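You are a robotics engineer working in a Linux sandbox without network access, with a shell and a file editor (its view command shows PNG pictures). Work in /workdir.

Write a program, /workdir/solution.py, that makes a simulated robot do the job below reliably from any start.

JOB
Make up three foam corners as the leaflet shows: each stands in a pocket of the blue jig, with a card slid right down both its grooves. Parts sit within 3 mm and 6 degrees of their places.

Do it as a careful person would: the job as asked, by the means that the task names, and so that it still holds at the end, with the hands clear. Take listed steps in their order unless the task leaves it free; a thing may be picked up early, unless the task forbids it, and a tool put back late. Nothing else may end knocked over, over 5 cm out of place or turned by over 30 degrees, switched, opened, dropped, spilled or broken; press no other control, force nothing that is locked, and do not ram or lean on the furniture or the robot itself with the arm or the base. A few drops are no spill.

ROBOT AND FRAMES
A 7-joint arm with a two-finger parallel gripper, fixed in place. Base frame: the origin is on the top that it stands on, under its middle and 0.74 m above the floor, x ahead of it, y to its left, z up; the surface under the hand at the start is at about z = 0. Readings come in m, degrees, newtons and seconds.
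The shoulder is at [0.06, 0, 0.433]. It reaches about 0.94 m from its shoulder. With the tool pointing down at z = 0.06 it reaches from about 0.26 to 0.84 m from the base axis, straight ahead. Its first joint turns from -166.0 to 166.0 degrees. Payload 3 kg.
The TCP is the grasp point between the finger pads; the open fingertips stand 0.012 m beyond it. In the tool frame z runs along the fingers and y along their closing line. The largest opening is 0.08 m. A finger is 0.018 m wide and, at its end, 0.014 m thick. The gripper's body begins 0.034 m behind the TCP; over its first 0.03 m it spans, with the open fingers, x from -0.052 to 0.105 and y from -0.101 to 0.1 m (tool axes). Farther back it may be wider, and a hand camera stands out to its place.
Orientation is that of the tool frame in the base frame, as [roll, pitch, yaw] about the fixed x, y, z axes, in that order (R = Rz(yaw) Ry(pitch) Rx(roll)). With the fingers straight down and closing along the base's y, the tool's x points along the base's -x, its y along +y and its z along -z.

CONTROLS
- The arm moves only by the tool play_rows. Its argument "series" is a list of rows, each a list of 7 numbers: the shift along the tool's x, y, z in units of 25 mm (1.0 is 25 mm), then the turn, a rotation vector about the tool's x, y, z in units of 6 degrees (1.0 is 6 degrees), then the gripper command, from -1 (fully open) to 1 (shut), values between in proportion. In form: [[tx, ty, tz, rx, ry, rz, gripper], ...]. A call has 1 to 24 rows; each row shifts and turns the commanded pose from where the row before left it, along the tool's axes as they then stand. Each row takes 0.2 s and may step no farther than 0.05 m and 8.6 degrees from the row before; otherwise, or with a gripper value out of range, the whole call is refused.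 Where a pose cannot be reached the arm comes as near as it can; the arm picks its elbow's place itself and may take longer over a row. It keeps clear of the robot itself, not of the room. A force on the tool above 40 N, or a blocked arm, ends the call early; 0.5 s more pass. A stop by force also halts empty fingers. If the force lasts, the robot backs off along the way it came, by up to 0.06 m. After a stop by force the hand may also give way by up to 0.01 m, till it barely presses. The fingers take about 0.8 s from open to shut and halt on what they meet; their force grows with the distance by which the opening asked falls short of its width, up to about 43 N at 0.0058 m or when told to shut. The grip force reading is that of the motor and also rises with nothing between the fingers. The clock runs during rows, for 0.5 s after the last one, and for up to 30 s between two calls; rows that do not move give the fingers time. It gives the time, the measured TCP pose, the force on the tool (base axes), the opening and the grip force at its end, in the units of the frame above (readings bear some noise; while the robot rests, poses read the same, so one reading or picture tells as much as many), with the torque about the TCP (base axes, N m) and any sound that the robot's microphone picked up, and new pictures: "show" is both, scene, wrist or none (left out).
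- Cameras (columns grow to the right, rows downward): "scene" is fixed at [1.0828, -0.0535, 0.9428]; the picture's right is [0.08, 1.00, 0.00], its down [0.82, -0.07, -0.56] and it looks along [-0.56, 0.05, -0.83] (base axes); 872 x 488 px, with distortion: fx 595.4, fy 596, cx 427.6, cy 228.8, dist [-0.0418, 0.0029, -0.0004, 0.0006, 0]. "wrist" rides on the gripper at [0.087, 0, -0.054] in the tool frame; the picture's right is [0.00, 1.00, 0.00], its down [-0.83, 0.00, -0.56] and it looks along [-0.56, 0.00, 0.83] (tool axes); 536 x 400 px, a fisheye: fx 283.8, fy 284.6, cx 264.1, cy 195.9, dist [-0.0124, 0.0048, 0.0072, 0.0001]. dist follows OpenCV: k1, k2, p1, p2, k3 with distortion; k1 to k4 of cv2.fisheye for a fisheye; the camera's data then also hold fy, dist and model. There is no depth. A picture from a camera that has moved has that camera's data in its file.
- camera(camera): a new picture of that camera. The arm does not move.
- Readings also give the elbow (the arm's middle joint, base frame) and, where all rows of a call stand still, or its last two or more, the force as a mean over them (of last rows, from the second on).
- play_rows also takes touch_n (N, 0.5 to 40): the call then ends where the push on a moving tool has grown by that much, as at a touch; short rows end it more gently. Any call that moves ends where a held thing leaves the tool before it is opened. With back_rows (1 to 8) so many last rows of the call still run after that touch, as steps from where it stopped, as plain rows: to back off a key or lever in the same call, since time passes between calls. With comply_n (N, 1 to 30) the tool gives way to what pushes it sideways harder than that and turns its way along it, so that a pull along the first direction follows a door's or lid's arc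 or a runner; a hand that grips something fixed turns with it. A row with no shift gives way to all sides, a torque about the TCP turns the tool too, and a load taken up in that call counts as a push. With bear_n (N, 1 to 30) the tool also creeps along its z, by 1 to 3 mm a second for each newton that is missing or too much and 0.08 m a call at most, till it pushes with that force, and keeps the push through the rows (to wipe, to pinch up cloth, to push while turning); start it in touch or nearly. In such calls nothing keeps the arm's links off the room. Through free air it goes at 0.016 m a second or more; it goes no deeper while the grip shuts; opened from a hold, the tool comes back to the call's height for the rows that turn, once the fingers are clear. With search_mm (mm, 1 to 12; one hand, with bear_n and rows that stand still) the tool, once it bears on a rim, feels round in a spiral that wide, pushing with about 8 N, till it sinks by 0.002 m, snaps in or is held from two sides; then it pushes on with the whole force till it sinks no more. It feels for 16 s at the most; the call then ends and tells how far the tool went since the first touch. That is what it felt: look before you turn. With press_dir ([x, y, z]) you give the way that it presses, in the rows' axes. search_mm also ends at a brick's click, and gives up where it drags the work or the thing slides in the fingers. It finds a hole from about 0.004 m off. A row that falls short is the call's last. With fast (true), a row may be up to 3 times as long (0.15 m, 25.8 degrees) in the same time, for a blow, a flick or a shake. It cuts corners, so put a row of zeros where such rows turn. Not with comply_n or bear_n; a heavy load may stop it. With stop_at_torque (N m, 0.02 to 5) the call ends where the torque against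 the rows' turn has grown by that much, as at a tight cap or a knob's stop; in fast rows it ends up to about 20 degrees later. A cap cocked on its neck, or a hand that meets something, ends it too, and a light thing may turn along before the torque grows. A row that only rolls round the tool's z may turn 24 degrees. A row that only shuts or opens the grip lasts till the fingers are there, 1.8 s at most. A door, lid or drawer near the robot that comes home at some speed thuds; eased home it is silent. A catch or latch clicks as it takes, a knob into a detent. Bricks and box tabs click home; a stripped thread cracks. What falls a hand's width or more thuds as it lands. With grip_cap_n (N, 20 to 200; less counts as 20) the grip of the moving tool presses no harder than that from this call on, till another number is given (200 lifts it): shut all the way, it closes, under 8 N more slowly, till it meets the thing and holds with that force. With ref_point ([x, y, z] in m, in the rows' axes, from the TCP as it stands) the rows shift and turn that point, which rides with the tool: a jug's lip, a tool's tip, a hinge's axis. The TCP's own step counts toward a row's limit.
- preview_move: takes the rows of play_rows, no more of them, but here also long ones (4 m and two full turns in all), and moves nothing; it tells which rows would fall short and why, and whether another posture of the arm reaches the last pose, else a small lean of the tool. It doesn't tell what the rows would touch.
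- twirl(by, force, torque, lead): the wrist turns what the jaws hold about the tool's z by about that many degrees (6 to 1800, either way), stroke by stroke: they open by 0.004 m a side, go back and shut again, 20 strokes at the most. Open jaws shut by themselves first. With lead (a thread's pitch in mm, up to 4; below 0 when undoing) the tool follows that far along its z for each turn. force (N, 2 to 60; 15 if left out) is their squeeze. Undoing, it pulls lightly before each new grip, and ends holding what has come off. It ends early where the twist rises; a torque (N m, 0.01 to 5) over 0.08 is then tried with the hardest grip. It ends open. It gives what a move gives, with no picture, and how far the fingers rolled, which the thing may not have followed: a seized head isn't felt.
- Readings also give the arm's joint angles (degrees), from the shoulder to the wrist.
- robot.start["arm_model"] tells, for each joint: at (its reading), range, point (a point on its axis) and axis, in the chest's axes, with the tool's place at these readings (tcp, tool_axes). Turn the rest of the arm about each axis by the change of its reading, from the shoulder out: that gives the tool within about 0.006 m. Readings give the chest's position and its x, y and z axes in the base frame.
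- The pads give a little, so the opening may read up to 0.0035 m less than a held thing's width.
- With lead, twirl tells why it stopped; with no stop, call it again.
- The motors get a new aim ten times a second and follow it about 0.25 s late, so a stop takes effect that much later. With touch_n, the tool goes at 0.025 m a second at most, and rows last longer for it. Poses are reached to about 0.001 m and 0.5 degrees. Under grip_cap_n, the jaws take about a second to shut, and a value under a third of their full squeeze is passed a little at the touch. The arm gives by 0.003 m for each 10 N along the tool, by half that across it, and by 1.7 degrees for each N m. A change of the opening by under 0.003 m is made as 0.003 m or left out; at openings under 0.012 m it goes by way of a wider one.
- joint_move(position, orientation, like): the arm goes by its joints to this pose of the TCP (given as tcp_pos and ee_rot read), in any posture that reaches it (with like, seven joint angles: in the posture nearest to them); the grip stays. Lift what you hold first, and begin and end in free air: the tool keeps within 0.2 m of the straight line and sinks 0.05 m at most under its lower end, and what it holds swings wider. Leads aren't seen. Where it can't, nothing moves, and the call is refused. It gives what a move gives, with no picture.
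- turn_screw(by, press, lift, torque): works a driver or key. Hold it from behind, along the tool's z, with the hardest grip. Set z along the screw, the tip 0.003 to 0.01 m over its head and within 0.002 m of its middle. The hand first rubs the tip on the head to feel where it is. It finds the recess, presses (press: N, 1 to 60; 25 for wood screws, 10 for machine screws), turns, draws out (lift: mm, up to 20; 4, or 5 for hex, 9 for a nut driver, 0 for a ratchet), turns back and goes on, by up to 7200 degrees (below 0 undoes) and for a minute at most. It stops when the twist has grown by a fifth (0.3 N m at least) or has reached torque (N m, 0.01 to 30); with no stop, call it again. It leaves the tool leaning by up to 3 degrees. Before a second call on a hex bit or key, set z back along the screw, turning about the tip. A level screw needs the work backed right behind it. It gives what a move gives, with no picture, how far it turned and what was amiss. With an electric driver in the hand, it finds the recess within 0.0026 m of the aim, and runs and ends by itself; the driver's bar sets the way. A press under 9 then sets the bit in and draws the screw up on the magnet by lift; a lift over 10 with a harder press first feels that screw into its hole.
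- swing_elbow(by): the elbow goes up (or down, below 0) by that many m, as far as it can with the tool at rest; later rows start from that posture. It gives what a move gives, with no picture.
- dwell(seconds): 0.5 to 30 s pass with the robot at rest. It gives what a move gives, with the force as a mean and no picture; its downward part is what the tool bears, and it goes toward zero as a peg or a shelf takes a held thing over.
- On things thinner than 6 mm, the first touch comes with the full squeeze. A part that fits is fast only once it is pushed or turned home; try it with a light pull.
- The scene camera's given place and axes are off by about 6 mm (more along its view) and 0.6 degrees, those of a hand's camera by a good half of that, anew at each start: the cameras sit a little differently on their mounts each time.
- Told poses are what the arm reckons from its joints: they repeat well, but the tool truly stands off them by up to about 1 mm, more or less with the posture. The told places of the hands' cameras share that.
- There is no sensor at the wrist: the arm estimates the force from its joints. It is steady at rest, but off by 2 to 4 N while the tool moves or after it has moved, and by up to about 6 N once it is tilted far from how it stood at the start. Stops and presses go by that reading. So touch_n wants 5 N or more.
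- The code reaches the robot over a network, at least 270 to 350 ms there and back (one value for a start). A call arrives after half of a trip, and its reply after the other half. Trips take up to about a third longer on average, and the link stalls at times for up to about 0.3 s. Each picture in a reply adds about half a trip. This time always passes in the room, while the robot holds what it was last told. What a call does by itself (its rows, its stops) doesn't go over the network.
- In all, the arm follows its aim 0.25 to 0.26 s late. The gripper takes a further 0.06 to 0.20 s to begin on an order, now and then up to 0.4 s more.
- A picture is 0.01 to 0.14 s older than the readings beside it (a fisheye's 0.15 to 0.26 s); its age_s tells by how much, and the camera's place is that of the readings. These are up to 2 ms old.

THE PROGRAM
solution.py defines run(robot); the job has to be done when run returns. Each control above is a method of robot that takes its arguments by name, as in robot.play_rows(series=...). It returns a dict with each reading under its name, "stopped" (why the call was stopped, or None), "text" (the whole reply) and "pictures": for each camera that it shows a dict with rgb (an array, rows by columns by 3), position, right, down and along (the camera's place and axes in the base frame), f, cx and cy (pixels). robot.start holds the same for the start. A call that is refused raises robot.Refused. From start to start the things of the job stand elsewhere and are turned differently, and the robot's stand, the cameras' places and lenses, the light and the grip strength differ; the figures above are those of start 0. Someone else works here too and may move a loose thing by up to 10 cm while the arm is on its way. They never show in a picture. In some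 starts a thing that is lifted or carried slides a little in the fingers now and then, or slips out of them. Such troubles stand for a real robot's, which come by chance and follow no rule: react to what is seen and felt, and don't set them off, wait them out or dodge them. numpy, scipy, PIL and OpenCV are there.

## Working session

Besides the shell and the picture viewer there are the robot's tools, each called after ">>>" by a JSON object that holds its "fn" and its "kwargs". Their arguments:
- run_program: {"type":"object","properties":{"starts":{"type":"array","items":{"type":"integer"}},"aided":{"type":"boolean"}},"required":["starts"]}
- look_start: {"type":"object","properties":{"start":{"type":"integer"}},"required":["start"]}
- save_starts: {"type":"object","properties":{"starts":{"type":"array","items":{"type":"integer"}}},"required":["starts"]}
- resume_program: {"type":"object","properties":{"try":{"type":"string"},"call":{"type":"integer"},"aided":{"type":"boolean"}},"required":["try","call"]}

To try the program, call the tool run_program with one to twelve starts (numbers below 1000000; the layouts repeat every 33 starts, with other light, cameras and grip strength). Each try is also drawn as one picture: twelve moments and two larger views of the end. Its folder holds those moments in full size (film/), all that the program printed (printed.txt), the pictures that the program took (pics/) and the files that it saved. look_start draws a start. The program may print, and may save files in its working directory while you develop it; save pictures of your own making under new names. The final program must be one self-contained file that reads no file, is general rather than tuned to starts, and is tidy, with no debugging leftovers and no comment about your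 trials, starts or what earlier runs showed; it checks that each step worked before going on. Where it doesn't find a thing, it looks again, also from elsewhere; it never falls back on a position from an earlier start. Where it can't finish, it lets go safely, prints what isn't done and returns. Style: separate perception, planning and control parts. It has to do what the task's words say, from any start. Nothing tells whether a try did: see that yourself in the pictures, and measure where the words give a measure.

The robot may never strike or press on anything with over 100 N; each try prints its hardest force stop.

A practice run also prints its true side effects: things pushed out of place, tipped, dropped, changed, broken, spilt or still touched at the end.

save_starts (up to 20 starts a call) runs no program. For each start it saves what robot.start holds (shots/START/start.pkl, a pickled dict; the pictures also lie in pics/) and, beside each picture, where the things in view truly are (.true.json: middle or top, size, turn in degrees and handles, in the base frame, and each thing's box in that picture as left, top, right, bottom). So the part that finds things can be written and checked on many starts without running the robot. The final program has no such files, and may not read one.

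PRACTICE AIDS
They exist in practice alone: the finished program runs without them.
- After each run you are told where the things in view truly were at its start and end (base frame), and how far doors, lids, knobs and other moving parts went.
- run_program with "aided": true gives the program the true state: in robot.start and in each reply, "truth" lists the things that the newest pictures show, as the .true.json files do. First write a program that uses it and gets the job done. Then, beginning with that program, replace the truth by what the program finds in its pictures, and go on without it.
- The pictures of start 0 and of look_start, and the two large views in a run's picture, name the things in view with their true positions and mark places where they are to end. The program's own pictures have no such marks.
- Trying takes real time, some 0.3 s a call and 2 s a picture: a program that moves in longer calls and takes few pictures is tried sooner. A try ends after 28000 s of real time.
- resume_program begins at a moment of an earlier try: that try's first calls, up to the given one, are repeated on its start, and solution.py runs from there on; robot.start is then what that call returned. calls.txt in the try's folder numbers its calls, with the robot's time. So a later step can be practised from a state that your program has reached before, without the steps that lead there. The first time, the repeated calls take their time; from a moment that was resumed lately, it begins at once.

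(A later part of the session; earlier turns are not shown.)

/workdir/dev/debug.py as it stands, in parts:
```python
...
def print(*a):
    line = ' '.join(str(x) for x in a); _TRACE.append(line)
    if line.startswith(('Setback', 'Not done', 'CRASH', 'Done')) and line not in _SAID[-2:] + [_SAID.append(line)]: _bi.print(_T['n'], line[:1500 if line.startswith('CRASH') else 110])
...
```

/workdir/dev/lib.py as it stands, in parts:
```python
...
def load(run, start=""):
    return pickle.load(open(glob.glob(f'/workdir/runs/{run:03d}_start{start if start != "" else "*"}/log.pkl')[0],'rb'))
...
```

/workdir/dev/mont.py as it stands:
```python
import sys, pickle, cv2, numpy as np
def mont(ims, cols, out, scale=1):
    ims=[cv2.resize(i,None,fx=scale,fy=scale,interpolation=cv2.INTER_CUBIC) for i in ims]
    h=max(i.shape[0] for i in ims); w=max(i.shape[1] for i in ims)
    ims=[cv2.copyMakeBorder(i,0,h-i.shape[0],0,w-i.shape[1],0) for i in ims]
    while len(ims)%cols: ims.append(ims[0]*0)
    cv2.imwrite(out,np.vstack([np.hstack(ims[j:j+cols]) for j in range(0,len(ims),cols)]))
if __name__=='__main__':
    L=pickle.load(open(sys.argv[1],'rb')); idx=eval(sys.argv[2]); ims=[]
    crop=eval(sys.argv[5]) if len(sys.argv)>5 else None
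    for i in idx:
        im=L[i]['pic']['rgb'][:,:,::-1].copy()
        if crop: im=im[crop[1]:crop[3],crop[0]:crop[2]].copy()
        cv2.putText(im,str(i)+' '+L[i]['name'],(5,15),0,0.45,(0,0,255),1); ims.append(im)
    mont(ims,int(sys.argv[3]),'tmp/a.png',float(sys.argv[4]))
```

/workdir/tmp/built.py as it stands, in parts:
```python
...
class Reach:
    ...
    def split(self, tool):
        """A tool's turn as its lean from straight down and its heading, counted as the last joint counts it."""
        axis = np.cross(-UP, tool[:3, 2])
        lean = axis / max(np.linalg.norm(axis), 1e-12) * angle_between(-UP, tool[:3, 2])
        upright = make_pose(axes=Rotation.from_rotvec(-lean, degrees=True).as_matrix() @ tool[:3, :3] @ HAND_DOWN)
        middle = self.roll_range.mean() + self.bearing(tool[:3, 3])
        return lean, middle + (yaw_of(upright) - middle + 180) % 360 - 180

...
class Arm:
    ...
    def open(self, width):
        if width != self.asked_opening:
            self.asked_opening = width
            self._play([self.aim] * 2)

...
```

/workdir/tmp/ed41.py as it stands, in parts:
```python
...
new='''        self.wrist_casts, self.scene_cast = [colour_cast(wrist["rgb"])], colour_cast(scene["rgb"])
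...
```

>>> {"fn": "run_program", "kwargs": {"starts": [162,163,164,165,166,167,169,170,175,177,178,179]}}

```text
start 162: the program ran to its end; ended at 574 s after 262 calls; force stops 0; side effects: none; picture: runs/082_start162/film.png
truly, at the start (base frame, m): corner jig middle [0.365, 0.337, 0.015], turned -180.0 degrees; grooved foam corner middle [0.747, 0.286, 0.056], turned -175.0 degrees; kraft facing card middle [0.098, 0.393, 0.047], turned -168.0 degrees; kraft facing card middle [0.11, 0.336, 0.047], turned -168.0 degrees; grooved foam corner middle [0.621, 0.286, 0.056], turned -87.0 degrees; kraft facing card middle [0.121, 0.285, 0.047], turned -168.0 degrees; kraft facing card middle [0.016, 0.372, 0.047], turned -168.0 degrees; grooved foam corner middle [0.635, 0.47, 0.056], turned -116.0 degrees; kraft facing card middle [0.028, 0.319, 0.047], turned -168.0 degrees; kraft facing card middle [0.039, 0.265, 0.047], turned -168.0 degrees; corner leaflet middle [0.429, 0.026, 0.133], turned -178.0 degrees
truly, at the end (base frame, m): corner jig middle [0.365, 0.337, 0.015], turned 180.0 degrees; grooved foam corner middle [0.248, 0.34, 0.064], turned 180.0 degrees; kraft facing card middle [0.465, 0.317, 0.073], turned 0.0 degrees; kraft facing card middle [0.351, 0.317, 0.073], turned -180.0 degrees; grooved foam corner middle [0.475, 0.341, 0.064], turned 180.0 degrees; kraft facing card middle [0.237, 0.316, 0.073], turned 180.0 degrees; kraft facing card middle [0.498, 0.351, 0.073], turned 90.0 degrees; grooved foam corner middle [0.361, 0.34, 0.064], turned -180.0 degrees; kraft facing card middle [0.385, 0.352, 0.073], turned 90.0 degrees; kraft facing card middle [0.272, 0.35, 0.073], turned 90.0 degrees; card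 stand middle [0.068, 0.329, 0.012], turned -168.0 degrees
Done: three corners are made up.

start 163: the program ran to its end; ended at 555 s after 272 calls; force stops 0; side effects: none; picture: runs/082_start163/film.png
truly, at the start (base frame, m): corner jig middle [0.379, 0.317, 0.015], turned -93.0 degrees; grooved foam corner middle [0.808, 0.225, 0.056], turned -176.0 degrees; kraft facing card middle [0.167, 0.344, 0.047], turned 180.0 degrees; kraft facing card middle [0.167, 0.285, 0.047], turned 180.0 degrees; grooved foam corner middle [0.682, 0.227, 0.056], turned -88.0 degrees; kraft facing card middle [0.167, 0.234, 0.047], turned 180.0 degrees; kraft facing card middle [0.083, 0.34, 0.047], turned 180.0 degrees; grooved foam corner middle [0.738, 0.436, 0.054], turned 165.0 degrees; kraft facing card middle [0.083, 0.285, 0.047], turned 180.0 degrees; kraft facing card middle [0.083, 0.23, 0.047], turned 180.0 degrees; corner board middle [0.745, 0.287, 0.003], turned 180.0 degrees; corner leaflet middle [0.453, -0.047, 0.133], turned -170.0 degrees; card stand middle [0.125, 0.287, 0.012], turned 180.0 degrees
truly, at the end (base frame, m): corner jig middle [0.379, 0.317, 0.015], turned -93.0 degrees; grooved foam corner middle [0.374, 0.314, 0.064], turned -93.0 degrees; kraft facing card middle [0.404, 0.415, 0.073], turned 86.0 degrees; kraft facing card middle [0.397, 0.303, 0.073], turned 87.0 degrees; grooved foam corner middle [0.381, 0.427, 0.064], turned -93.0 degrees; kraft facing card middle [0.392, 0.19, 0.073], turned 87.0 degrees; kraft facing card middle [0.371, 0.451, 0.073], turned 177.0 degrees; grooved foam corner middle [0.369, 0.201, 0.064], turned -93.0 degrees; kraft facing card middle [0.365, 0.339, 0.073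], turned 178.0 degrees; kraft facing card middle [0.36, 0.226, 0.073], turned -3.0 degrees; card stand middle [0.124, 0.288, 0.012], turned 180.0 degrees
Done: three corners are made up.

start 164: the program ran to its end; ended at 702 s after 340 calls; force stops 0; side effects: none; picture: runs/082_start164/film.png
truly, at the start (base frame, m): corner jig middle [0.339, 0.342, 0.015], turned 71.0 degrees; grooved foam corner middle [0.717, 0.269, 0.056], turned 163.0 degrees; kraft facing card middle [0.117, 0.394, 0.047], turned 180.0 degrees; kraft facing card middle [0.117, 0.335, 0.047], turned 180.0 degrees; grooved foam corner middle [0.6, 0.315, 0.056], turned -109.0 degrees; kraft facing card middle [0.117, 0.284, 0.047], turned 180.0 degrees; kraft facing card middle [0.033, 0.39, 0.047], turned 180.0 degrees; grooved foam corner middle [0.745, 0.468, 0.055], turned -28.0 degrees; kraft facing card middle [0.033, 0.335, 0.047], turned 180.0 degrees; kraft facing card middle [0.033, 0.28, 0.047], turned 180.0 degrees; corner leaflet middle [0.408, 0.018, 0.133], turned -175.0 degrees; corner board middle [0.68, 0.349, 0.003], turned 159.0 degrees
truly, at the end (base frame, m): corner jig middle [0.339, 0.342, 0.015], turned 71.0 degrees; grooved foam corner middle [0.343, 0.345, 0.064], turned 71.0 degrees; kraft facing card middle [0.288, 0.255, 0.073], turned 71.0 degrees; kraft facing card middle [0.324, 0.362, 0.073], turned 71.0 degrees; grooved foam corner middle [0.306, 0.237, 0.064], turned 71.0 degrees; kraft facing card middle [0.361, 0.468, 0.073], turned 71.0 degrees; kraft facing card middle [0.309, 0.212, 0.073], turned 161.0 degrees; grooved foam corner middle [0.38, 0.451, 0.064], turned 71.0 degrees; kraft facing card middle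 [0.346, 0.318, 0.073], turned 161.0 degrees; kraft facing card middle [0.383, 0.425, 0.073], turned 162.0 degrees; card stand middle [0.075, 0.338, 0.012], turned 180.0 degrees
Setback: stopped in row 4: the held thing left the tool; the commanded pose is now the measured one.
Setback: stopped in row 6: the held thing left the tool; the commanded pose is now the measured one.
Setback: the card has slid in the fingers.
Setback: the card has slid in the fingers.
Done: three corners are made up.

start 165: the program ran to its end; ended at 582 s after 294 calls; force stops 0; side effects: none; picture: runs/082_start165/film.png
truly, at the start (base frame, m): corner jig middle [0.474, -0.057, 0.015], turned 8.0 degrees; grooved foam corner middle [0.734, -0.375, 0.056], turned 153.0 degrees; kraft facing card middle [0.361, 0.125, 0.047], turned 135.0 degrees; kraft facing card middle [0.32, 0.084, 0.047], turned 135.0 degrees; grooved foam corner middle [0.627, -0.308, 0.056], turned -119.0 degrees; kraft facing card middle [0.283, 0.047, 0.047], turned 135.0 degrees; kraft facing card middle [0.299, 0.182, 0.047], turned 135.0 degrees; grooved foam corner middle [0.741, -0.196, 0.056], turned -64.0 degrees; kraft facing card middle [0.261, 0.143, 0.047], turned 135.0 degrees; kraft facing card middle [0.222, 0.104, 0.047], turned 135.0 degrees; corner leaflet middle [0.289, -0.316, 0.133], turned 141.0 degrees; corner board middle [0.712, -0.289, 0.003], turned 149.0 degrees; card stand middle [0.291, 0.115, 0.012], turned 135.0 degrees
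truly, at the end (base frame, m): corner jig middle [0.474, -0.057, 0.015], turned 8.0 degrees; grooved foam corner middle [0.589, -0.043, 0.064], turned 8.0 degrees; kraft facing card middle [0.373, -0.05, 0.073], turned 9.0 degrees; kraft facing card middle [0.485, -0.034, 0.073], turned 9.0 degrees; grooved foam corner middle [0.366, -0.075, 0.064], turned 9.0 degrees; kraft facing card middle [0.596, -0.018, 0.073], turned 8.0 degrees; kraft facing card middle [0.344, -0.09, 0.073], turned 99.0 degrees; grooved foam corner middle [0.478, -0.059, 0.064], turned 9.0 degrees; kraft facing card middle [0.457, -0.074, 0.073], turned 99.0 degrees; kraft facing card middle [0.566, -0.057, 0.073], turned 98.0 degrees; card stand middle [0.29, 0.114, 0.012], turned 135.0 degrees
Done: three corners are made up.

start 166: the program ran to its end; ended at 538 s after 272 calls; force stops 0; side effects: none; picture: runs/082_start166/film.png
truly, at the start (base frame, m): corner jig middle [0.388, 0.298, 0.015], turned -55.0 degrees; grooved foam corner middle [0.742, 0.226, 0.056], turned -177.0 degrees; kraft facing card middle [0.117, 0.344, 0.047], turned 180.0 degrees; kraft facing card middle [0.117, 0.285, 0.047], turned 180.0 degrees; grooved foam corner middle [0.616, 0.23, 0.056], turned -89.0 degrees; kraft facing card middle [0.117, 0.234, 0.047], turned 180.0 degrees; kraft facing card middle [0.033, 0.34, 0.047], turned 180.0 degrees; grooved foam corner middle [0.701, 0.424, 0.055], turned 18.0 degrees; kraft facing card middle [0.033, 0.285, 0.047], turned 180.0 degrees; kraft facing card middle [0.033, 0.23, 0.047], turned 180.0 degrees; corner leaflet middle [0.389, -0.03, 0.133], turned 173.0 degrees; corner board middle [0.68, 0.289, 0.003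], turned 179.0 degrees
truly, at the end (base frame, m): corner jig middle [0.388, 0.298, 0.015], turned -55.0 degrees; grooved foam corner middle [0.387, 0.293, 0.064], turned -55.0 degrees; kraft facing card middle [0.347, 0.391, 0.073], turned 125.0 degrees; kraft facing card middle [0.412, 0.298, 0.073], turned 125.0 degrees; grooved foam corner middle [0.322, 0.386, 0.064], turned -55.0 degrees; kraft facing card middle [0.475, 0.206, 0.073], turned 125.0 degrees; kraft facing card middle [0.301, 0.4, 0.073], turned 34.0 degrees; grooved foam corner middle [0.45, 0.201, 0.064], turned -55.0 degrees; kraft facing card middle [0.365, 0.307, 0.073], turned 34.0 degrees; kraft facing card middle [0.428, 0.213, 0.073], turned 35.0 degrees; card stand middle [0.073, 0.288, 0.012], turned -180.0 degrees
Done: three corners are made up.

start 167: the program ran to its end; ended at 579 s after 276 calls; force stops 0; side effects: none; picture: runs/082_start167/film.png
truly, at the start (base frame, m): corner jig middle [0.421, 0.312, 0.015], turned 93.0 degrees; grooved foam corner middle [0.846, 0.168, 0.056], turned -16.0 degrees; kraft facing card middle [0.167, 0.344, 0.047], turned 180.0 degrees; kraft facing card middle [0.167, 0.285, 0.047], turned 180.0 degrees; grooved foam corner middle [0.655, 0.226, 0.056], turned -91.0 degrees; kraft facing card middle [0.167, 0.234, 0.047], turned 180.0 degrees; kraft facing card middle [0.083, 0.34, 0.047], turned 180.0 degrees; grooved foam corner middle [0.74, 0.416, 0.055], turned -6.0 degrees; kraft facing card middle [0.083, 0.285, 0.047], turned 180.0 degrees; kraft facing card middle [0.083, 0.23, 0.047], turned 180.0 degrees; card stand middle [0.125, 0.287, 0.012], turned 180.0 degrees; corner leaflet middle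 [0.464, -0.008, 0.133], turned 177.0 degrees
truly, at the end (base frame, m): corner jig middle [0.421, 0.312, 0.015], turned 93.0 degrees; grooved foam corner middle [0.419, 0.429, 0.064], turned 92.0 degrees; kraft facing card middle [0.406, 0.213, 0.073], turned 92.0 degrees; kraft facing card middle [0.4, 0.324, 0.073], turned 93.0 degrees; grooved foam corner middle [0.43, 0.202, 0.064], turned 92.0 degrees; kraft facing card middle [0.395, 0.439, 0.073], turned 92.0 degrees; kraft facing card middle [0.442, 0.179, 0.073], turned 3.0 degrees; grooved foam corner middle [0.424, 0.315, 0.064], turned 93.0 degrees; kraft facing card middle [0.436, 0.291, 0.073], turned 3.0 degrees; kraft facing card middle [0.431, 0.405, 0.073], turned -178.0 degrees; card stand middle [0.126, 0.285, 0.012], turned -180.0 degrees
Done: three corners are made up.

start 169: the program ran to its end; ended at 551 s after 262 calls; force stops 0; side effects: none; picture: runs/082_start169/film.png
truly, at the start (base frame, m): corner jig middle [0.402, 0.306, 0.015], turned -105.0 degrees; grooved foam corner middle [0.858, 0.231, 0.055], turned 144.0 degrees; kraft facing card middle [0.117, 0.344, 0.047], turned 180.0 degrees; kraft facing card middle [0.117, 0.285, 0.047], turned 180.0 degrees; grooved foam corner middle [0.631, 0.231, 0.056], turned -82.0 degrees; kraft facing card middle [0.117, 0.234, 0.047], turned 180.0 degrees; kraft facing card middle [0.033, 0.34, 0.047], turned 180.0 degrees; grooved foam corner middle [0.681, 0.361, 0.056], turned 99.0 degrees; kraft facing card middle [0.033, 0.285, 0.047], turned 180.0 degrees; kraft facing card middle [0.033, 0.23, 0.047], turned 180.0 degrees; corner leaflet middle [0.399, 0.006, 0.133], turned -180.0 degrees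; card stand middle [0.075, 0.287, 0.012], turned 180.0 degrees
truly, at the end (base frame, m): corner jig middle [0.402, 0.306, 0.015], turned -105.0 degrees; grooved foam corner middle [0.369, 0.193, 0.064], turned -105.0 degrees; kraft facing card middle [0.447, 0.397, 0.073], turned 75.0 degrees; kraft facing card middle [0.417, 0.288, 0.073], turned 75.0 degrees; grooved foam corner middle [0.427, 0.413, 0.064], turned -105.0 degrees; kraft facing card middle [0.39, 0.176, 0.073], turned 75.0 degrees; kraft facing card middle [0.423, 0.439, 0.073], turned 165.0 degrees; grooved foam corner middle [0.397, 0.304, 0.064], turned -105.0 degrees; kraft facing card middle [0.393, 0.33, 0.073], turned 164.0 degrees; kraft facing card middle [0.366, 0.218, 0.073], turned 165.0 degrees; card stand middle [0.074, 0.287, 0.012], turned 180.0 degrees
Done: three corners are made up.

start 170: the program ran to its end; ended at 656 s after 291 calls; force stops 0; side effects: none; picture: runs/082_start170/film.png
truly, at the start (base frame, m): corner jig middle [0.464, 0.358, 0.015], turned 157.0 degrees; grooved foam corner middle [0.858, 0.275, 0.056], turned -176.0 degrees; kraft facing card middle [0.217, 0.394, 0.047], turned 180.0 degrees; kraft facing card middle [0.217, 0.335, 0.047], turned 180.0 degrees; grooved foam corner middle [0.732, 0.277, 0.056], turned -88.0 degrees; kraft facing card middle [0.217, 0.284, 0.047], turned 180.0 degrees; kraft facing card middle [0.133, 0.39, 0.047], turned 180.0 degrees; grooved foam corner middle [0.778, 0.49, 0.054], turned 44.0 degrees; kraft facing card middle [0.133, 0.335, 0.047], turned 180.0 degrees; kraft facing card middle [0.133, 0.28, 0.047], turned 180.0 degrees; corner leaflet middle [0.489, 0.034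, 0.133], turned -173.0 degrees; card stand middle [0.175, 0.337, 0.012], turned 180.0 degrees; corner board middle [0.795, 0.337, 0.003], turned -180.0 degrees
truly, at the end (base frame, m): corner jig middle [0.464, 0.358, 0.015], turned 157.0 degrees; grooved foam corner middle [0.463, 0.362, 0.064], turned 157.0 degrees; kraft facing card middle [0.549, 0.302, 0.073], turned 158.0 degrees; kraft facing card middle [0.444, 0.345, 0.073], turned 157.0 degrees; grooved foam corner middle [0.568, 0.32, 0.064], turned 158.0 degrees; kraft facing card middle [0.34, 0.389, 0.073], turned 158.0 degrees; kraft facing card middle [0.594, 0.322, 0.073], turned 69.0 degrees; grooved foam corner middle [0.359, 0.406, 0.064], turned 157.0 degrees; kraft facing card middle [0.489, 0.363, 0.073], turned 67.0 degrees; kraft facing card middle [0.384, 0.407, 0.073], turned 67.0 degrees; card stand middle [0.174, 0.337, 0.012], turned 180.0 degrees
Setback: the corner isn't where it was.
Done: three corners are made up.

start 175: the program ran to its end; ended at 573 s after 282 calls; force stops 0; side effects: none; picture: runs/082_start175/film.png
truly, at the start (base frame, m): corner jig middle [0.417, 0.36, 0.015], turned -65.0 degrees; grooved foam corner middle [0.758, 0.275, 0.056], turned -176.0 degrees; kraft facing card middle [0.114, 0.397, 0.047], turned -174.0 degrees; kraft facing card middle [0.121, 0.339, 0.047], turned -174.0 degrees; grooved foam corner middle [0.632, 0.277, 0.056], turned -88.0 degrees; kraft facing card middle [0.127, 0.288, 0.047], turned -174.0 degrees; kraft facing card middle [0.031, 0.385, 0.047], turned -174.0 degrees; grooved foam corner middle [0.674, 0.45, 0.058], turned -48.0 degrees; kraft facing card middle [0.037, 0.33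, 0.047], turned -174.0 degrees; kraft facing card middle [0.043, 0.275, 0.047], turned -174.0 degrees; corner leaflet middle [0.401, 0.062, 0.133], turned -179.0 degrees; corner board middle [0.695, 0.337, 0.003], turned 180.0 degrees
truly, at the end (base frame, m): corner jig middle [0.417, 0.36, 0.015], turned -65.0 degrees; grooved foam corner middle [0.415, 0.356, 0.064], turned -65.0 degrees; kraft facing card middle [0.393, 0.458, 0.073], turned 116.0 degrees; kraft facing card middle [0.441, 0.357, 0.073], turned 115.0 degrees; grooved foam corner middle [0.367, 0.457, 0.064], turned -64.0 degrees; kraft facing card middle [0.491, 0.255, 0.073], turned 116.0 degrees; kraft facing card middle [0.346, 0.474, 0.073], turned 26.0 degrees; grooved foam corner middle [0.465, 0.254, 0.064], turned -65.0 degrees; kraft facing card middle [0.395, 0.373, 0.073], turned 26.0 degrees; card stand middle [0.079, 0.337, 0.012], turned -174.0 degrees
Done: three corners are made up.

start 177: the program ran to its end; ended at 631 s after 302 calls; force stops 0; side effects: none; picture: runs/082_start177/film.png
truly, at the start (base frame, m): corner jig middle [0.427, 0.342, 0.015], turned 104.0 degrees; grooved foam corner middle [0.893, 0.227, 0.056], turned -156.0 degrees; kraft facing card middle [0.217, 0.394, 0.047], turned 180.0 degrees; kraft facing card middle [0.217, 0.335, 0.047], turned 180.0 degrees; grooved foam corner middle [0.726, 0.312, 0.056], turned 69.0 degrees; kraft facing card middle [0.217, 0.284, 0.047], turned 180.0 degrees; kraft facing card middle [0.133, 0.39, 0.047], turned 180.0 degrees; grooved foam corner middle [0.816, 0.487, 0.053], turned 99.0 degrees; kraft facing card middle [0.133, 0.335, 0.047], turned 180.0 degrees; kraft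 facing card middle [0.133, 0.28, 0.047], turned 180.0 degrees; corner leaflet middle [0.457, 0.009, 0.133], turned -175.0 degrees; card stand middle [0.175, 0.337, 0.012], turned 180.0 degrees
truly, at the end (base frame, m): corner jig middle [0.427, 0.342, 0.015], turned 104.0 degrees; grooved foam corner middle [0.429, 0.346, 0.064], turned 104.0 degrees; kraft facing card middle [0.431, 0.241, 0.073], turned 104.0 degrees; kraft facing card middle [0.404, 0.35, 0.073], turned 104.0 degrees; grooved foam corner middle [0.456, 0.237, 0.064], turned 104.0 degrees; kraft facing card middle [0.378, 0.46, 0.073], turned 104.0 degrees; kraft facing card middle [0.472, 0.216, 0.073], turned 14.0 degrees; grooved foam corner middle [0.404, 0.456, 0.064], turned 104.0 degrees; kraft facing card middle [0.446, 0.326, 0.073], turned 14.0 degrees; kraft facing card middle [0.42, 0.435, 0.073], turned 14.0 degrees; card stand middle [0.175, 0.337, 0.012], turned 180.0 degrees
Done: three corners are made up.

start 178: the program ran to its end; ended at 579 s after 284 calls; force stops 0; side effects: none; picture: runs/082_start178/film.png
truly, at the start (base frame, m): corner jig middle [0.461, -0.126, 0.015], turned 135.0 degrees; grooved foam corner middle [0.695, -0.447, 0.056], turned 139.0 degrees; kraft facing card middle [0.326, 0.09, 0.047], turned 135.0 degrees; kraft facing card middle [0.285, 0.049, 0.047], turned 135.0 degrees; grooved foam corner middle [0.607, -0.357, 0.056], turned -133.0 degrees; kraft facing card middle [0.248, 0.012, 0.047], turned 135.0 degrees; kraft facing card middle [0.264, 0.147, 0.047], turned 135.0 degrees; grooved foam corner middle [0.808, -0.245, 0.052], turned 92.0 degrees; kraft facing card middle [0.225, 0.108, 0.047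], turned 135.0 degrees; kraft facing card middle [0.186, 0.069, 0.047], turned 135.0 degrees; card stand middle [0.256, 0.079, 0.012], turned 135.0 degrees
truly, at the end (base frame, m): corner jig middle [0.461, -0.126, 0.015], turned 135.0 degrees; grooved foam corner middle [0.461, -0.121, 0.064], turned 135.0 degrees; kraft facing card middle [0.517, -0.211, 0.073], turned -45.0 degrees; kraft facing card middle [0.437, -0.13, 0.073], turned -45.0 degrees; grooved foam corner middle [0.541, -0.201, 0.064], turned 135.0 degrees; kraft facing card middle [0.359, -0.05, 0.073], turned -45.0 degrees; kraft facing card middle [0.566, -0.211, 0.073], turned 45.0 degrees; grooved foam corner middle [0.383, -0.041, 0.064], turned 135.0 degrees; kraft facing card middle [0.485, -0.131, 0.073], turned 45.0 degrees; kraft facing card middle [0.407, -0.049, 0.073], turned 45.0 degrees; card stand middle [0.257, 0.079, 0.012], turned 135.0 degrees
Done: three corners are made up.

start 179: the program ran to its end; ended at 621 s after 279 calls; force stops 0; side effects: none; picture: runs/082_start179/film.png
truly, at the start (base frame, m): corner jig middle [0.429, 0.357, 0.015], turned 140.0 degrees; grooved foam corner middle [0.87, 0.263, 0.056], turned 119.0 degrees; kraft facing card middle [0.167, 0.394, 0.047], turned 180.0 degrees; kraft facing card middle [0.167, 0.335, 0.047], turned 180.0 degrees; grooved foam corner middle [0.682, 0.277, 0.056], turned -88.0 degrees; kraft facing card middle [0.167, 0.284, 0.047], turned 180.0 degrees; kraft facing card middle [0.083, 0.39, 0.047], turned 180.0 degrees; grooved foam corner middle [0.745, 0.401, 0.056], turned 93.0 degrees; kraft facing card middle [0.083, 0.335, 0.047], turned 180.0 degrees; kraft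 facing card middle [0.083, 0.28, 0.047], turned 180.0 degrees; card stand middle [0.125, 0.337, 0.012], turned 180.0 degrees
truly, at the end (base frame, m): corner jig middle [0.429, 0.357, 0.015], turned 140.0 degrees; grooved foam corner middle [0.341, 0.434, 0.064], turned 140.0 degrees; kraft facing card middle [0.492, 0.278, 0.073], turned 141.0 degrees; kraft facing card middle [0.406, 0.35, 0.073], turned 141.0 degrees; grooved foam corner middle [0.514, 0.29, 0.064], turned 141.0 degrees; kraft facing card middle [0.318, 0.423, 0.073], turned 141.0 degrees; kraft facing card middle [0.54, 0.284, 0.073], turned 51.0 degrees; grooved foam corner middle [0.429, 0.362, 0.064], turned 141.0 degrees; kraft facing card middle [0.455, 0.355, 0.073], turned 50.0 degrees; kraft facing card middle [0.366, 0.428, 0.073], turned 51.0 degrees; card stand middle [0.125, 0.338, 0.012], turned -180.0 degrees
Setback: the corner isn't where it was.
Done: three corners are made up.
```

```bash
cd /workdir && cat > tmp/ends82.txt <<'E'
162|365 337 180|248 340 64 180 475 341 64 180 361 340 64 -180|465 317 73 0 351 317 73 -180 237 316 73 180 498 351 73 90 385 352 73 90 272 350 73 90
163|379 317 -93|374 314 64 -93 381 427 64 -93 369 201 64 -93|404 415 73 86 397 303 73 87 392 190 73 87 371 451 73 177 365 339 73 178 360 226 73 -3
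164|339 342 71|343 345 64 71 306 237 64 71 380 451 64 71|288 255 73 71 324 362 73 71 361 468 73 71 309 212 73 161 346 318 73 161 383 425 73 162
165|474 -57 8|589 -43 64 8 366 -75 64 9 478 -59 64 9|373 -50 73 9 485 -34 73 9 596 -18 73 8 344 -90 73 99 457 -74 73 99 566 -57 73 98
166|388 298 -55|387 293 64 -55 322 386 64 -55 450 201 64 -55|347 391 73 125 412 298 73 125 475 206 73 125 301 400 73 34 365 307 73 34 428 213 73 35
167|421 312 93|419 429 64 92 430 202 64 92 424 315 64 93|406 213 73 92 400 324 73 93 395 439 73 92 442 179 73 3 436 291 73 3 431 405 73 -178
169|402 306 -105|369 193 64 -105 427 413 64 -105 397 304 64 -105|447 397 73 75 417 288 73 75 390 176 73 75 423 439 73 165 393 330 73 164 366 218 73 165
170|464 358 157|463 362 64 157 568 320 64 158 359 406 64 157|549 302 73 158 444 345 73 157 340 389 73 158 594 322 73 69 489 363 73 67 384 407 73 67
175|417 360 -65|415 356 64 -65 367 457 64 -64 465 254 64 -65|393 458 73 116 441 357 73 115 491 255 73 116 346 474 73 26 395 373 73 26
177|427 342 104|429 346 64 104 456 237 64 104 404 456 64 104|431 241 73 104 404 350 73 104 378 460 73 104 472 216 73 14 446 326 73 14 420 435 73 14
178|461 -126 135|461 -121 64 135 541 -201 64 135 383 -41 64 135|517 -211 73 -45 437 -130 73 -45 359 -50 73 -45 566 -211 73 45 485 -131 73 45 407 -49 73 45
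179|429 357 140|341 434 64 140 514 290 64 141 429 362 64 141|492 278 73 141 406 350 73 141 318 423 73 141 540 284 73 51 455 355 73 50 366 428 73 51
E
python3 dev/measure.py tmp/ends82.txt; ls runs/082_start175 runs/082_start175/film; ls runs/082_start175/pics | tail -8
```

```text
162 foam 1.0 mm 0 deg; card (jig frame) 2.2 mm 0 deg; card (foam frame) 2.4 mm 3 6
163 foam 1.7 mm 0 deg; card (jig frame) 2.2 mm 1 deg; card (foam frame) 2.5 mm 3 6
164 foam 1.1 mm 0 deg; card (jig frame) 1.9 mm 1 deg; card (foam frame) 2.3 mm 3 6
165 foam 1.0 mm 1 deg; card (jig frame) 3.1 mm 1 deg; card (foam frame) 2.5 mm 3 6
166 foam 1.4 mm 0 deg; card (jig frame) 3.0 mm 1 deg; card (foam frame) 3.0 mm 3 6
167 foam 1.0 mm 1 deg; card (jig frame) 2.4 mm 1 deg; card (foam frame) 2.4 mm 3 6
169 foam 1.6 mm 0 deg; card (jig frame) 2.6 mm 1 deg; card (foam frame) 2.7 mm 3 6
170 foam 1.7 mm 1 deg; card (jig frame) 2.1 mm 2 deg; card (foam frame) 1.7 mm 3 6
175 foam 0.9 mm 1 deg; card (jig frame) 49.4 mm 90 deg; card (foam frame) 48.6 mm 3 5
177 foam 1.2 mm 0 deg; card (jig frame) 2.2 mm 0 deg; card (foam frame) 2.5 mm 3 6
178 foam 1.4 mm 0 deg; card (jig frame) 2.4 mm 0 deg; card (foam frame) 2.6 mm 3 6
179 foam 1.7 mm 1 deg; card (jig frame) 2.0 mm 1 deg; card (foam frame) 2.5 mm 3 6
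runs/082_start175:
calls.txt
film
film.png
pics
printed.txt
solution.py

runs/082_start175/film:
00_0s.png
01_18s.png
02_58s.png
03_92s.png
04_116s.png
05_148s.png
06_186s.png
07_234s.png
08_290s.png
09_381s.png
10_471s.png
11_573s.png
319_wrist.json
319_wrist.png
321_wrist.json
321_wrist.png
323_wrist.json
323_wrist.png
325_wrist.json
325_wrist.png
```

View /workdir/runs/082_start175/film.png

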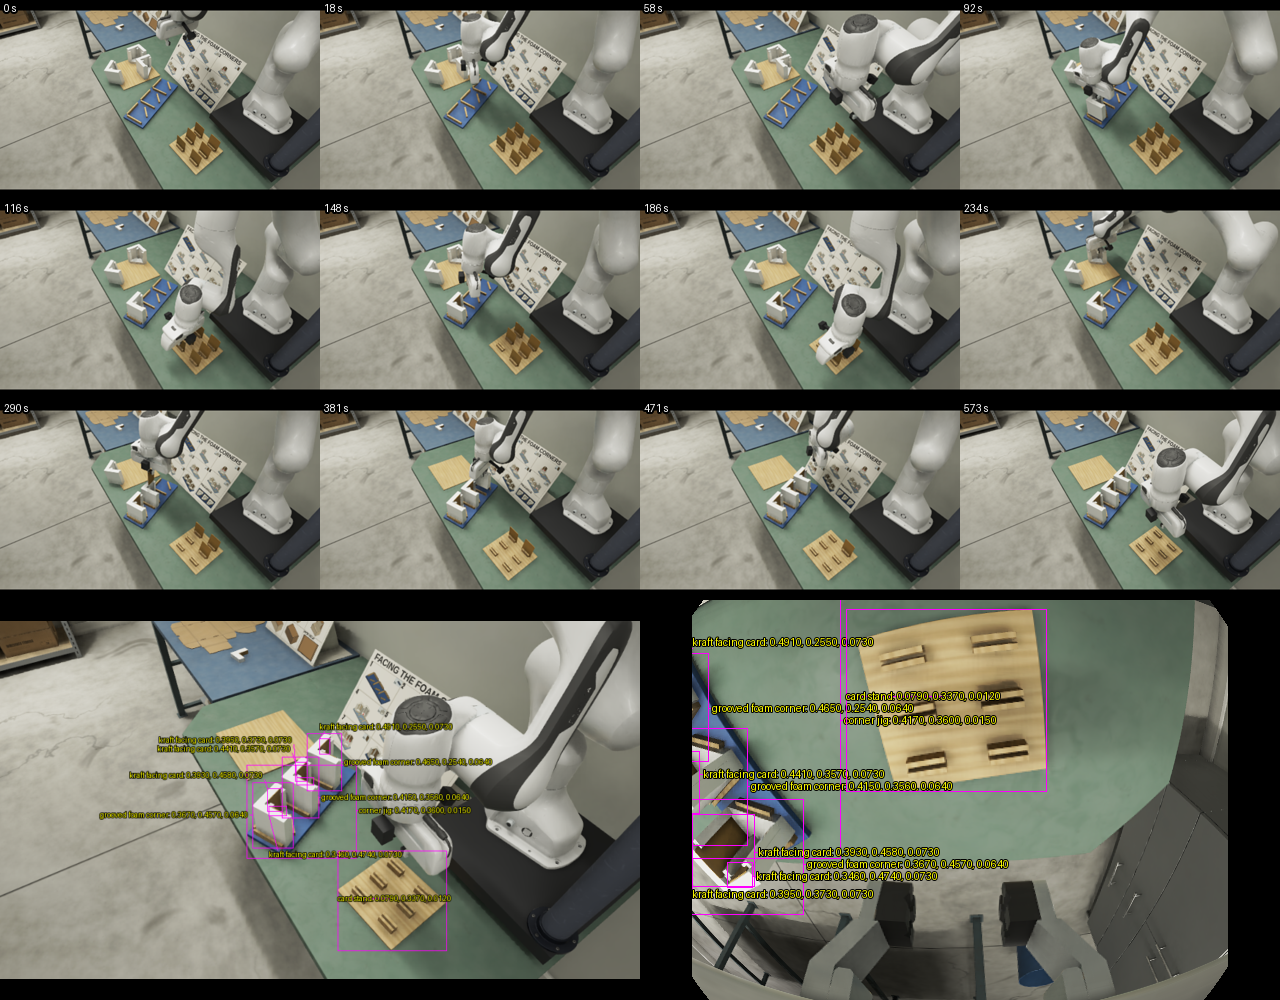

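```bash
cd /workdir && ls runs/082_start175/pics | grep png | tail -24; tail -30 runs/082_start175/calls.txt | cut -c1-110; python3 - <<'E'
import json,glob
for f in sorted(glob.glob('/workdir/runs/082_start175/pics/*_wrist.json'))[-22:]:
    d=json.load(open(f)); print(f.split('/')[-1], [round(v,3) for v in d['position']], [round(v,2) for v in d['along']])
E
```

```text
206_wrist.png
210_wrist.png
213_wrist.png
218_wrist.png
222_wrist.png
224_wrist.png
227_wrist.png
232_wrist.png
236_wrist.png
247_wrist.png
249_wrist.png
258_wrist.png
262_wrist.png
270_wrist.png
274_wrist.png
286_wrist.png
288_wrist.png
298_wrist.png
302_wrist.png
317_wrist.png
319_wrist.png
321_wrist.png
323_wrist.png
325_wrist.png
253 512.8 s play_rows
254 515.5 s play_rows
255 516.6 s swing_elbow
256 517.7 s play_rows
257 521.7 s play_rows
258 522.9 s swing_elbow
259 523.9 s play_rows
260 526.1 s play_rows
261 527.2 s play_rows
262 528.4 s swing_elbow
263 530.8 s play_rows
264 532.1 s swing_elbow
265 534.8 s joint_move
266 539.4 s play_rows
267 541.9 s play_rows
268 543.4 s play_rows
269 545.2 s play_rows
270 546.9 s play_rows
271 548.4 s play_rows
272 553.0 s play_rows
273 554.0 s play_rows
274 556.9 s play_rows
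275 558.0 s play_rows
276 560.2 s play_rows
277 561.3 s play_rows
278 564.3 s play_rows
279 565.3 s play_rows
280 569.6 s play_rows
281 570.7 s play_rows
282 572.8 s play_rows
213_wrist.json [0.578, 0.43, 0.204] [0.42, 0.27, -0.87]
218_wrist.json [0.578, 0.425, 0.213] [0.42, 0.26, -0.87]
222_wrist.json [0.361, 0.245, 0.2] [0.52, 0.23, -0.82]
224_wrist.json [0.361, 0.245, 0.18] [0.51, 0.23, -0.83]
227_wrist.json [0.36, 0.245, 0.156] [0.52, 0.24, -0.82]
232_wrist.json [0.418, 0.12, 0.234] [0.22, 0.61, -0.76]
236_wrist.json [0.215, 0.362, 0.244] [-0.56, -0.06, -0.83]
247_wrist.json [0.523, 0.173, 0.267] [-0.23, 0.51, -0.83]
249_wrist.json [0.524, 0.174, 0.248] [-0.23, 0.51, -0.83]
258_wrist.json [0.416, 0.119, 0.234] [0.22, 0.6, -0.77]
262_wrist.json [0.536, 0.182, 0.205] [-0.24, 0.51, -0.83]
270_wrist.json [0.417, 0.12, 0.234] [0.22, 0.6, -0.77]
274_wrist.json [0.12, 0.366, 0.244] [-0.56, -0.04, -0.82]
286_wrist.json [0.367, 0.232, 0.267] [0.51, 0.24, -0.83]
288_wrist.json [0.366, 0.231, 0.248] [0.51, 0.24, -0.83]
298_wrist.json [0.418, 0.119, 0.234] [0.22, 0.61, -0.77]
302_wrist.json [0.072, 0.278, 0.248] [0.02, 0.5, -0.86]
317_wrist.json [0.077, 0.278, 0.249] [0.03, 0.5, -0.87]
319_wrist.json [0.321, 0.323, 0.234] [0.21, 0.6, -0.77]
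321_wrist.json [0.368, 0.222, 0.234] [0.21, 0.61, -0.77]
323_wrist.json [0.417, 0.119, 0.234] [0.22, 0.6, -0.77]
325_wrist.json [0.079, 0.279, 0.249] [0.03, 0.5, -0.87]
```

```bash
cd /workdir && grep -n "GROOVES\|POCKETS =\|^CARD\b\|^CARD =\|^FOAM =" solution.py | head -30; sed -n '/^POCKETS/,+25p' solution.py; cat dev/lib.py
```

```text
277:FOAM = foam_shape()
280:CARD = Solid([box(-25.5, 25.5, -1, 1, 0, 82)], ["kraft"])
303:POCKETS = [level_pose((x + 3.1) * MM, -3.1 * MM, 14 * MM) for x in (-113, 0, 113)]
304:GROOVES = [level_pose(12 * MM, 22.6 * MM, 18 * MM), level_pose(-22.6 * MM, -12 * MM, 18 * MM, 90)]
918:    return transform(inverse(foam @ GROOVES[groove]), view.eye)[1] < -0.03
925:    pixels = view.project(transform(foam @ GROOVES[groove], points))
2079:            things += [(FOAM, foam)] + [(CARD, foam @ GROOVES[groove]) for groove in self.lining(foam)]
2087:                if solid is not CARD or all(apart(pose, foam @ groove)[0] > 0.02 for groove in GROOVES)]
2387:                      else 0.0 if (pocket, groove) in world.faced else None for groove in range(len(GROOVES))}
2694:        inward = -GROOVES[grasp.wall][:3, 1] * MM * ((pocket, grasp.wall) in world.faced)
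2939:        way = max((GROOVES[groove], GROOVES[groove] @ HALF_TURN),
2943:            offset = make_pose(GROOVES[groove][:3, :3] @ [along, -off_wall, 0])
2972:        card = self.world.seated[pocket] @ GROOVES[groove]
2994:        empty = [groove for groove in range(len(GROOVES)) if groove not in prouds]
POCKETS = [level_pose((x + 3.1) * MM, -3.1 * MM, 14 * MM) for x in (-113, 0, 113)]
GROOVES = [level_pose(12 * MM, 22.6 * MM, 18 * MM), level_pose(-22.6 * MM, -12 * MM, 18 * MM, 90)]
SLOTS = [level_pose(x * MM, y * MM, 6 * MM) for x, y in itertools.product((-42, 42), (-55, 0, 55))]


# ---- Shapes at poses -----------------------------------------------------------------

def placed(pose, parts):
    return [(solid, pose @ place) for solid, place in parts]


def cards_in(stand, slots):
    return [(CARD, stand @ SLOTS[i]) for i in slots]


def hand_parts(tool, opening):
    """The parts of the hand that its camera can see."""
    fingers = [(finger, tool @ make_pose((0, side * opening / 2, 0))) for side, finger in FINGERS.items()]
    return [(PALM, tool), *fingers]


def whole_hand(tool, opening):
    return hand_parts(tool, opening) + [(HAND_FITTINGS, tool)]


def tall(things):
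import glob, os, json, pickle, sys
src=''.join(open(f).read() for f in sorted(glob.glob('/workdir/src/*.py')))
open('/workdir/tmp/built.py','w').write(src)
exec(compile(src,'/workdir/tmp/built.py','exec'))
sys.path.insert(0,'/workdir/dev')
from mont import mont
IDS=sorted(int(x) for x in os.listdir('/workdir/shots') if os.path.exists(f'/workdir/shots/{x}/start.pkl'))
def shot(i): return pickle.load(open(f'/workdir/shots/{i}/start.pkl','rb'))
def truth(i,cam='scene'): return json.load(open(f'/workdir/shots/{i}/pics/000_{cam}.true.json'))['things']
SOL={'corner jig':JIG,'grooved foam corner':FOAM,'card stand':STAND,'kraft facing card':CARD}
def tpose(t): return level_pose(t['centre'][0],t['centre'][1],t['centre'][2]-t['size'][2]/2,t['yaw'])
def draw(view,items,scale=2,crop=None,label='',others=()):
    im=cv2.resize(np.clip(view.image,0,255).astype(np.uint8)[:,:,::-1],None,fx=scale,fy=scale,interpolation=cv2.INTER_CUBIC)
    for k,(s,p) in enumerate(items):
        for u in visible_edges(view,s,p,[o for j,o in enumerate(items) if j!=k]+list(others))[1]:
            cv2.circle(im,tuple(np.round((u+.5)*scale-.5).astype(int)),1 if scale>1.9 else 0,(0,0,255),-1)
    if crop: im=im[int(crop[1]*scale):int(crop[3]*scale),int(crop[0]*scale):int(crop[2]*scale)].copy()
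    cv2.putText(im,str(label),(4,14),0,.5,(0,255,255),1)
    return im
np.set_printoptions(precision=2,suppress=True,linewidth=170)
def load(run, start=""):
    return pickle.load(open(glob.glob(f'/workdir/runs/{run:03d}_start{start if start != "" else "*"}/log.pkl')[0],'rb'))
def lview(e):
    v=View(e['pic'],e['cast'],e['told'],e['error'],e['tool'],e['opening']); return v
def lfits(e): return [(SOL[f['name']],f['pose']) for f in e['fits']]
```

```bash
cd /workdir && python3 - <<'E'
from PIL import Image
ims=[Image.open(f'runs/082_start175/pics/{n}_wrist.png').crop((130,40,410,300)).resize((700,650),Image.LANCZOS) for n in (270,323)]
o=Image.new('RGB',(1400,650)); [o.paste(im,(700*i,0)) for i,im in enumerate(ims)]; o.save('tmp/last175.png')
E
sed -n 905,960p solution.py; sed -n 2375,2400p solution.py; sed -n 2925,3026p solution.py
```

```text
        return None

    def misses(shift, heel):
        shown = view.project(transform(card, np.array([CARD_TIP, CARD_HEEL]) + shift * MM))
        sliding = [shift[2], 2.5] if heel is None else [shift[2] / 6, shown[1, 1] - heel[1]]
        return np.r_[(shown[0] - tip) / 0.4, shift[:2] / [1.5, 3], sliding]

    fits = [least_squares(misses, np.zeros(3), args=[pixel]) for pixel in (None, heel)]
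    return card @ make_pose(min(fits, key=lambda fit: fit.cost).x * MM)


def groove_shows(view, foam, groove):
    """Whether a view looks at the open side of a groove."""
    return transform(inverse(foam @ GROOVES[groove]), view.eye)[1] < -0.03


def card_stands_proud(view, foam, groove):
    """How far the card in a groove stands above its place; None if no card shows there."""
    heights = np.arange(60, 170) * MM
    points = np.array([[[x * MM, MM, z] for z in heights] for x in (-8, -4, 0, 4, 8)])
    pixels = view.project(transform(foam @ GROOVES[groove], points))
    kraft = np.median(view.sample(view.colour("dull kraft"), pixels) * view.frames(pixels), axis=0) > 0.5
    if kraft[:15].mean() < 0.6:
        return None
    return heights[8 + np.convolve(kraft[8:], np.ones(3))[2:].argmin()] - MM / 2 - CARD_HEIGHT


# ---- Parts that have fallen, and the leaflet -----------------------------------------

CARD_FACE = np.array(list(itertools.product(np.linspace(-22, 22, 7), [0], np.linspace(-37.5, 37.5, 11)))) * MM
FOAM_FRAME = 0.96 * (FOAM.edge_points - FOAM.middle)[np.abs(FOAM.edge_points[:, :2]).max(axis=1) > 44 * MM][::5]

# The ways in which a corner can come to rest, and the turns after which it looks much as before.
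FOAM_STANCES = [np.eye(3), turn(APEX, 180), *(turn(np.cross(way, UP), 90) for way in (APEX, *WALL_WAYS))]
FOAM_LOOKALIKES = [*(turn_about(FOAM.middle, way, 180) for way in (APEX, *WALL_WAYS)),
                   *(turn_about(FOAM.middle, UP, angle) for angle in (90, -90)),
                   *(turn_about(APEX_FOOT, unit(UP + WALL_WAYS.sum(axis=0)), angle) for angle in (120, -120))]


def stray_evidence(view, solid, things):
    """A map: 1 where a card's or corner's colour shows that no known one explains, 0 where one could hide, else -1.

    The floor is as pale as foam, so it tells nothing of a corner.
    """
    def covered(parts):
        cover = np.zeros(view.image.shape[:2], np.uint8)
        for part, pose in parts:
            pixels = view.project(transform(pose, part.edge_points))
            cv2.fillConvexPoly(cover, cv2.convexHull(np.round(pixels).astype(np.int32)), 1)
        return cv2.dilate(cover, np.ones((5, 5), np.uint8)) > 0

    colour = view.colour("kraft" if solid is CARD else "pale")
    colour = cv2.morphologyEx(colour, cv2.MORPH_OPEN, np.ones((5, 5), np.uint8))
    hiding = view.hand + tall(things)
    hidden, alike = covered(hiding), covered([thing for thing in hiding if (thing[0] is CARD) == (solid is CARD)])
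    evidence = np.where(hidden, colour, 2 * colour - 1) * ~alike
            view = self.look_at(shifted(foam, 0.05 * UP), facing + aside, TRAVEL_HEIGHT, 50)
            jig = self.confirm(view, JIG, world.jig, doubts(3, 1, 0.2, 1), least=POSSIBLE)
            if jig is None:
                self.find_jig()
                raise Trouble("the jig wasn't where it had been")
            world.jig, seat = jig, jig @ POCKETS[pocket]
            foam = world.seated[pocket] = seat @ levelled(inverse(seat) @ foam)
            seen = self.confirm(view, FOAM, foam, doubts(3, 0.2, 0.1, 3))
            if seen is None:
                continue
            offset = step_between(seat, seen)
            prouds = {groove: card_stands_proud(view, seen, groove) if groove_shows(view, seen, groove)
                      else 0.0 if (pocket, groove) in world.faced else None for groove in range(len(GROOVES))}
            faced = {(pocket, groove) for groove, proud in prouds.items()
                     if proud is not None and (abs(proud) < HEIGHT_TOLERANCE or (pocket, groove) in world.faced)}
            if np.abs(offset[:2]).max() < 7 * MM and (faced == world.faced_at(pocket) or aside < 0):
                world.seated[pocket], world.faced = seen, world.faced - world.faced_at(pocket) | faced
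                return offset, {groove: prouds[groove] for _, groove in faced}
        world.lose(FOAM, world.unseat(pocket))
        raise Trouble("the corner doesn't stand in its pocket")


# ======================================================================================
# The job
# ======================================================================================

        self.check_hold()
        if tilt_of(place) < LEVEL:
            world.stocked.add(slot)
        else:
            world.awkward.append(slot)
            world.lose(CARD, world.stand @ place)
        self.release()
        if slot in world.stocked and not sure:
            self.scout.check_slot(slot)

    def face_wall(self, pocket, groove):
        """Fetch a card and slide it down a groove, lined up by eye; where it catches, try a little to either side."""
        world = self.world
        self.pick_card()
        way = max((GROOVES[groove], GROOVES[groove] @ HALF_TURN),
                  key=lambda pose: self.reach.roll_spare(self.tool_for(world.seated[pocket] @ pose)))

        def tool_for(height, off_wall=0.0, along=0.0):
            offset = make_pose(GROOVES[groove][:3, :3] @ [along, -off_wall, 0])
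            return self.tool_for(world.seated[pocket] @ offset @ way, height)

        def line_up(height):
            self.arm.move(tool_for(height, 2 * MM))
            view, load = self.look_with_load()
            self.check_card()
            foam = self.scout.confirm(view, FOAM, world.seated[pocket], doubts(3, 1, 0.4, 2), load)
            if foam is None:
                raise Trouble("the corner wasn't where it had been")
            world.seated[pocket] = foam

        self.arm.travel(tool_for(0.108, 2 * MM), CARRY_HEIGHT)
        line_up(0.108)
        for along in (0, 2 * MM, -2 * MM):
            line_up(0.089)
            self.arm.move(tool_for(0.086, 2 * MM, along))
            if self.arm.feel(tool_for(0.077, 2 * MM, along), 2 * MM) < 3 * MM:
                self.arm.move(tool_for(0.077, 0, along))
                if (self.arm.feel(tool_for(0.065, 0, along), 1.5 * MM) < 3 * MM
                        and self.arm.feel(at_height(tool_for(0.0, 0, along), CARD_RELEASE), 5 * MM) < 3 * MM):
                    world.faced.add((pocket, groove))
                    self.release()
                    return
            self.arm.move(tool_for(0.086, 0, along), stride=10 * MM)
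        raise Trouble("the card doesn't go into its groove")

    def press_card(self, pocket, groove, proud):
        """Push a card that stands proud right down with the shut fingertips."""
        card = self.world.seated[pocket] @ GROOVES[groove]
        tool = plan_card_grasp(self.reach, card, [])[0]
        top = card[2, 3] + CARD_HEIGHT + FINGERTIP
        self.arm.open(0.0)
        self.arm.travel(at_height(tool, top + proud + 0.01))
        if self.arm.feel(at_height(tool, top), 2 * MM, 15) > 2 * HEIGHT_TOLERANCE:
            self.world.faced.remove((pocket, groove))
            self.world.lose(CARD, card)
            raise Trouble("the card is stuck in its groove")
        self.arm.move(backed_off(self.arm.aim, 0.03))

    # ---- The whole

    def advance(self, pocket):
        """Do the next thing that a pocket needs; gives whether it needed anything."""
        world = self.world
        if unfilled := (world.cleared | {pocket}) - set(world.seated):
            self.fetch_corner(min(unfilled))
            return True
        self.empty_hand()
        offset, prouds = self.scout.inspect(pocket)
        highest = max(prouds, key=prouds.get, default=None)
        empty = [groove for groove in range(len(GROOVES)) if groove not in prouds]
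        if np.linalg.norm(offset[:2]) > PLACE_TOLERANCE or abs(offset[5]) > TURN_TOLERANCE:
            self.centre_corner(pocket)
        elif prouds and prouds[highest] > HEIGHT_TOLERANCE:
            self.press_card(pocket, highest, prouds[highest])
        elif empty:
            if world.astray(CARD):
                self.restock()
            if not world.cleared:
                self.face_wall(pocket, empty[0])
        else:
            return False
        return True

    def work(self):
        """Make up the corners one after another and tidy up, then go over it all again; gives what isn't done."""
        if not self.insist(self.scout.survey):
            return ["the jig and the card stand weren't both found, so no corner is made up"]
        for _ in range(2):
            undone = [f"the corner in pocket {pocket + 1} isn't made up"
                      for pocket in range(len(POCKETS)) if not self.insist(self.advance, pocket)]
            if not (self.insist(self.empty_hand) or self.insist(self.let_go)):
                undone.append("the hand still holds a part")
            elif not self.insist(self.put_stand_back):
                undone.append("the card stand isn't back in its place")
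        return undone


def run(robot):
    job = Job(robot)
    undone = job.work()
    job.withdraw()
    print("Not done: " + "; ".join(undone) + "." if undone else "Done: three corners are made up.")
```

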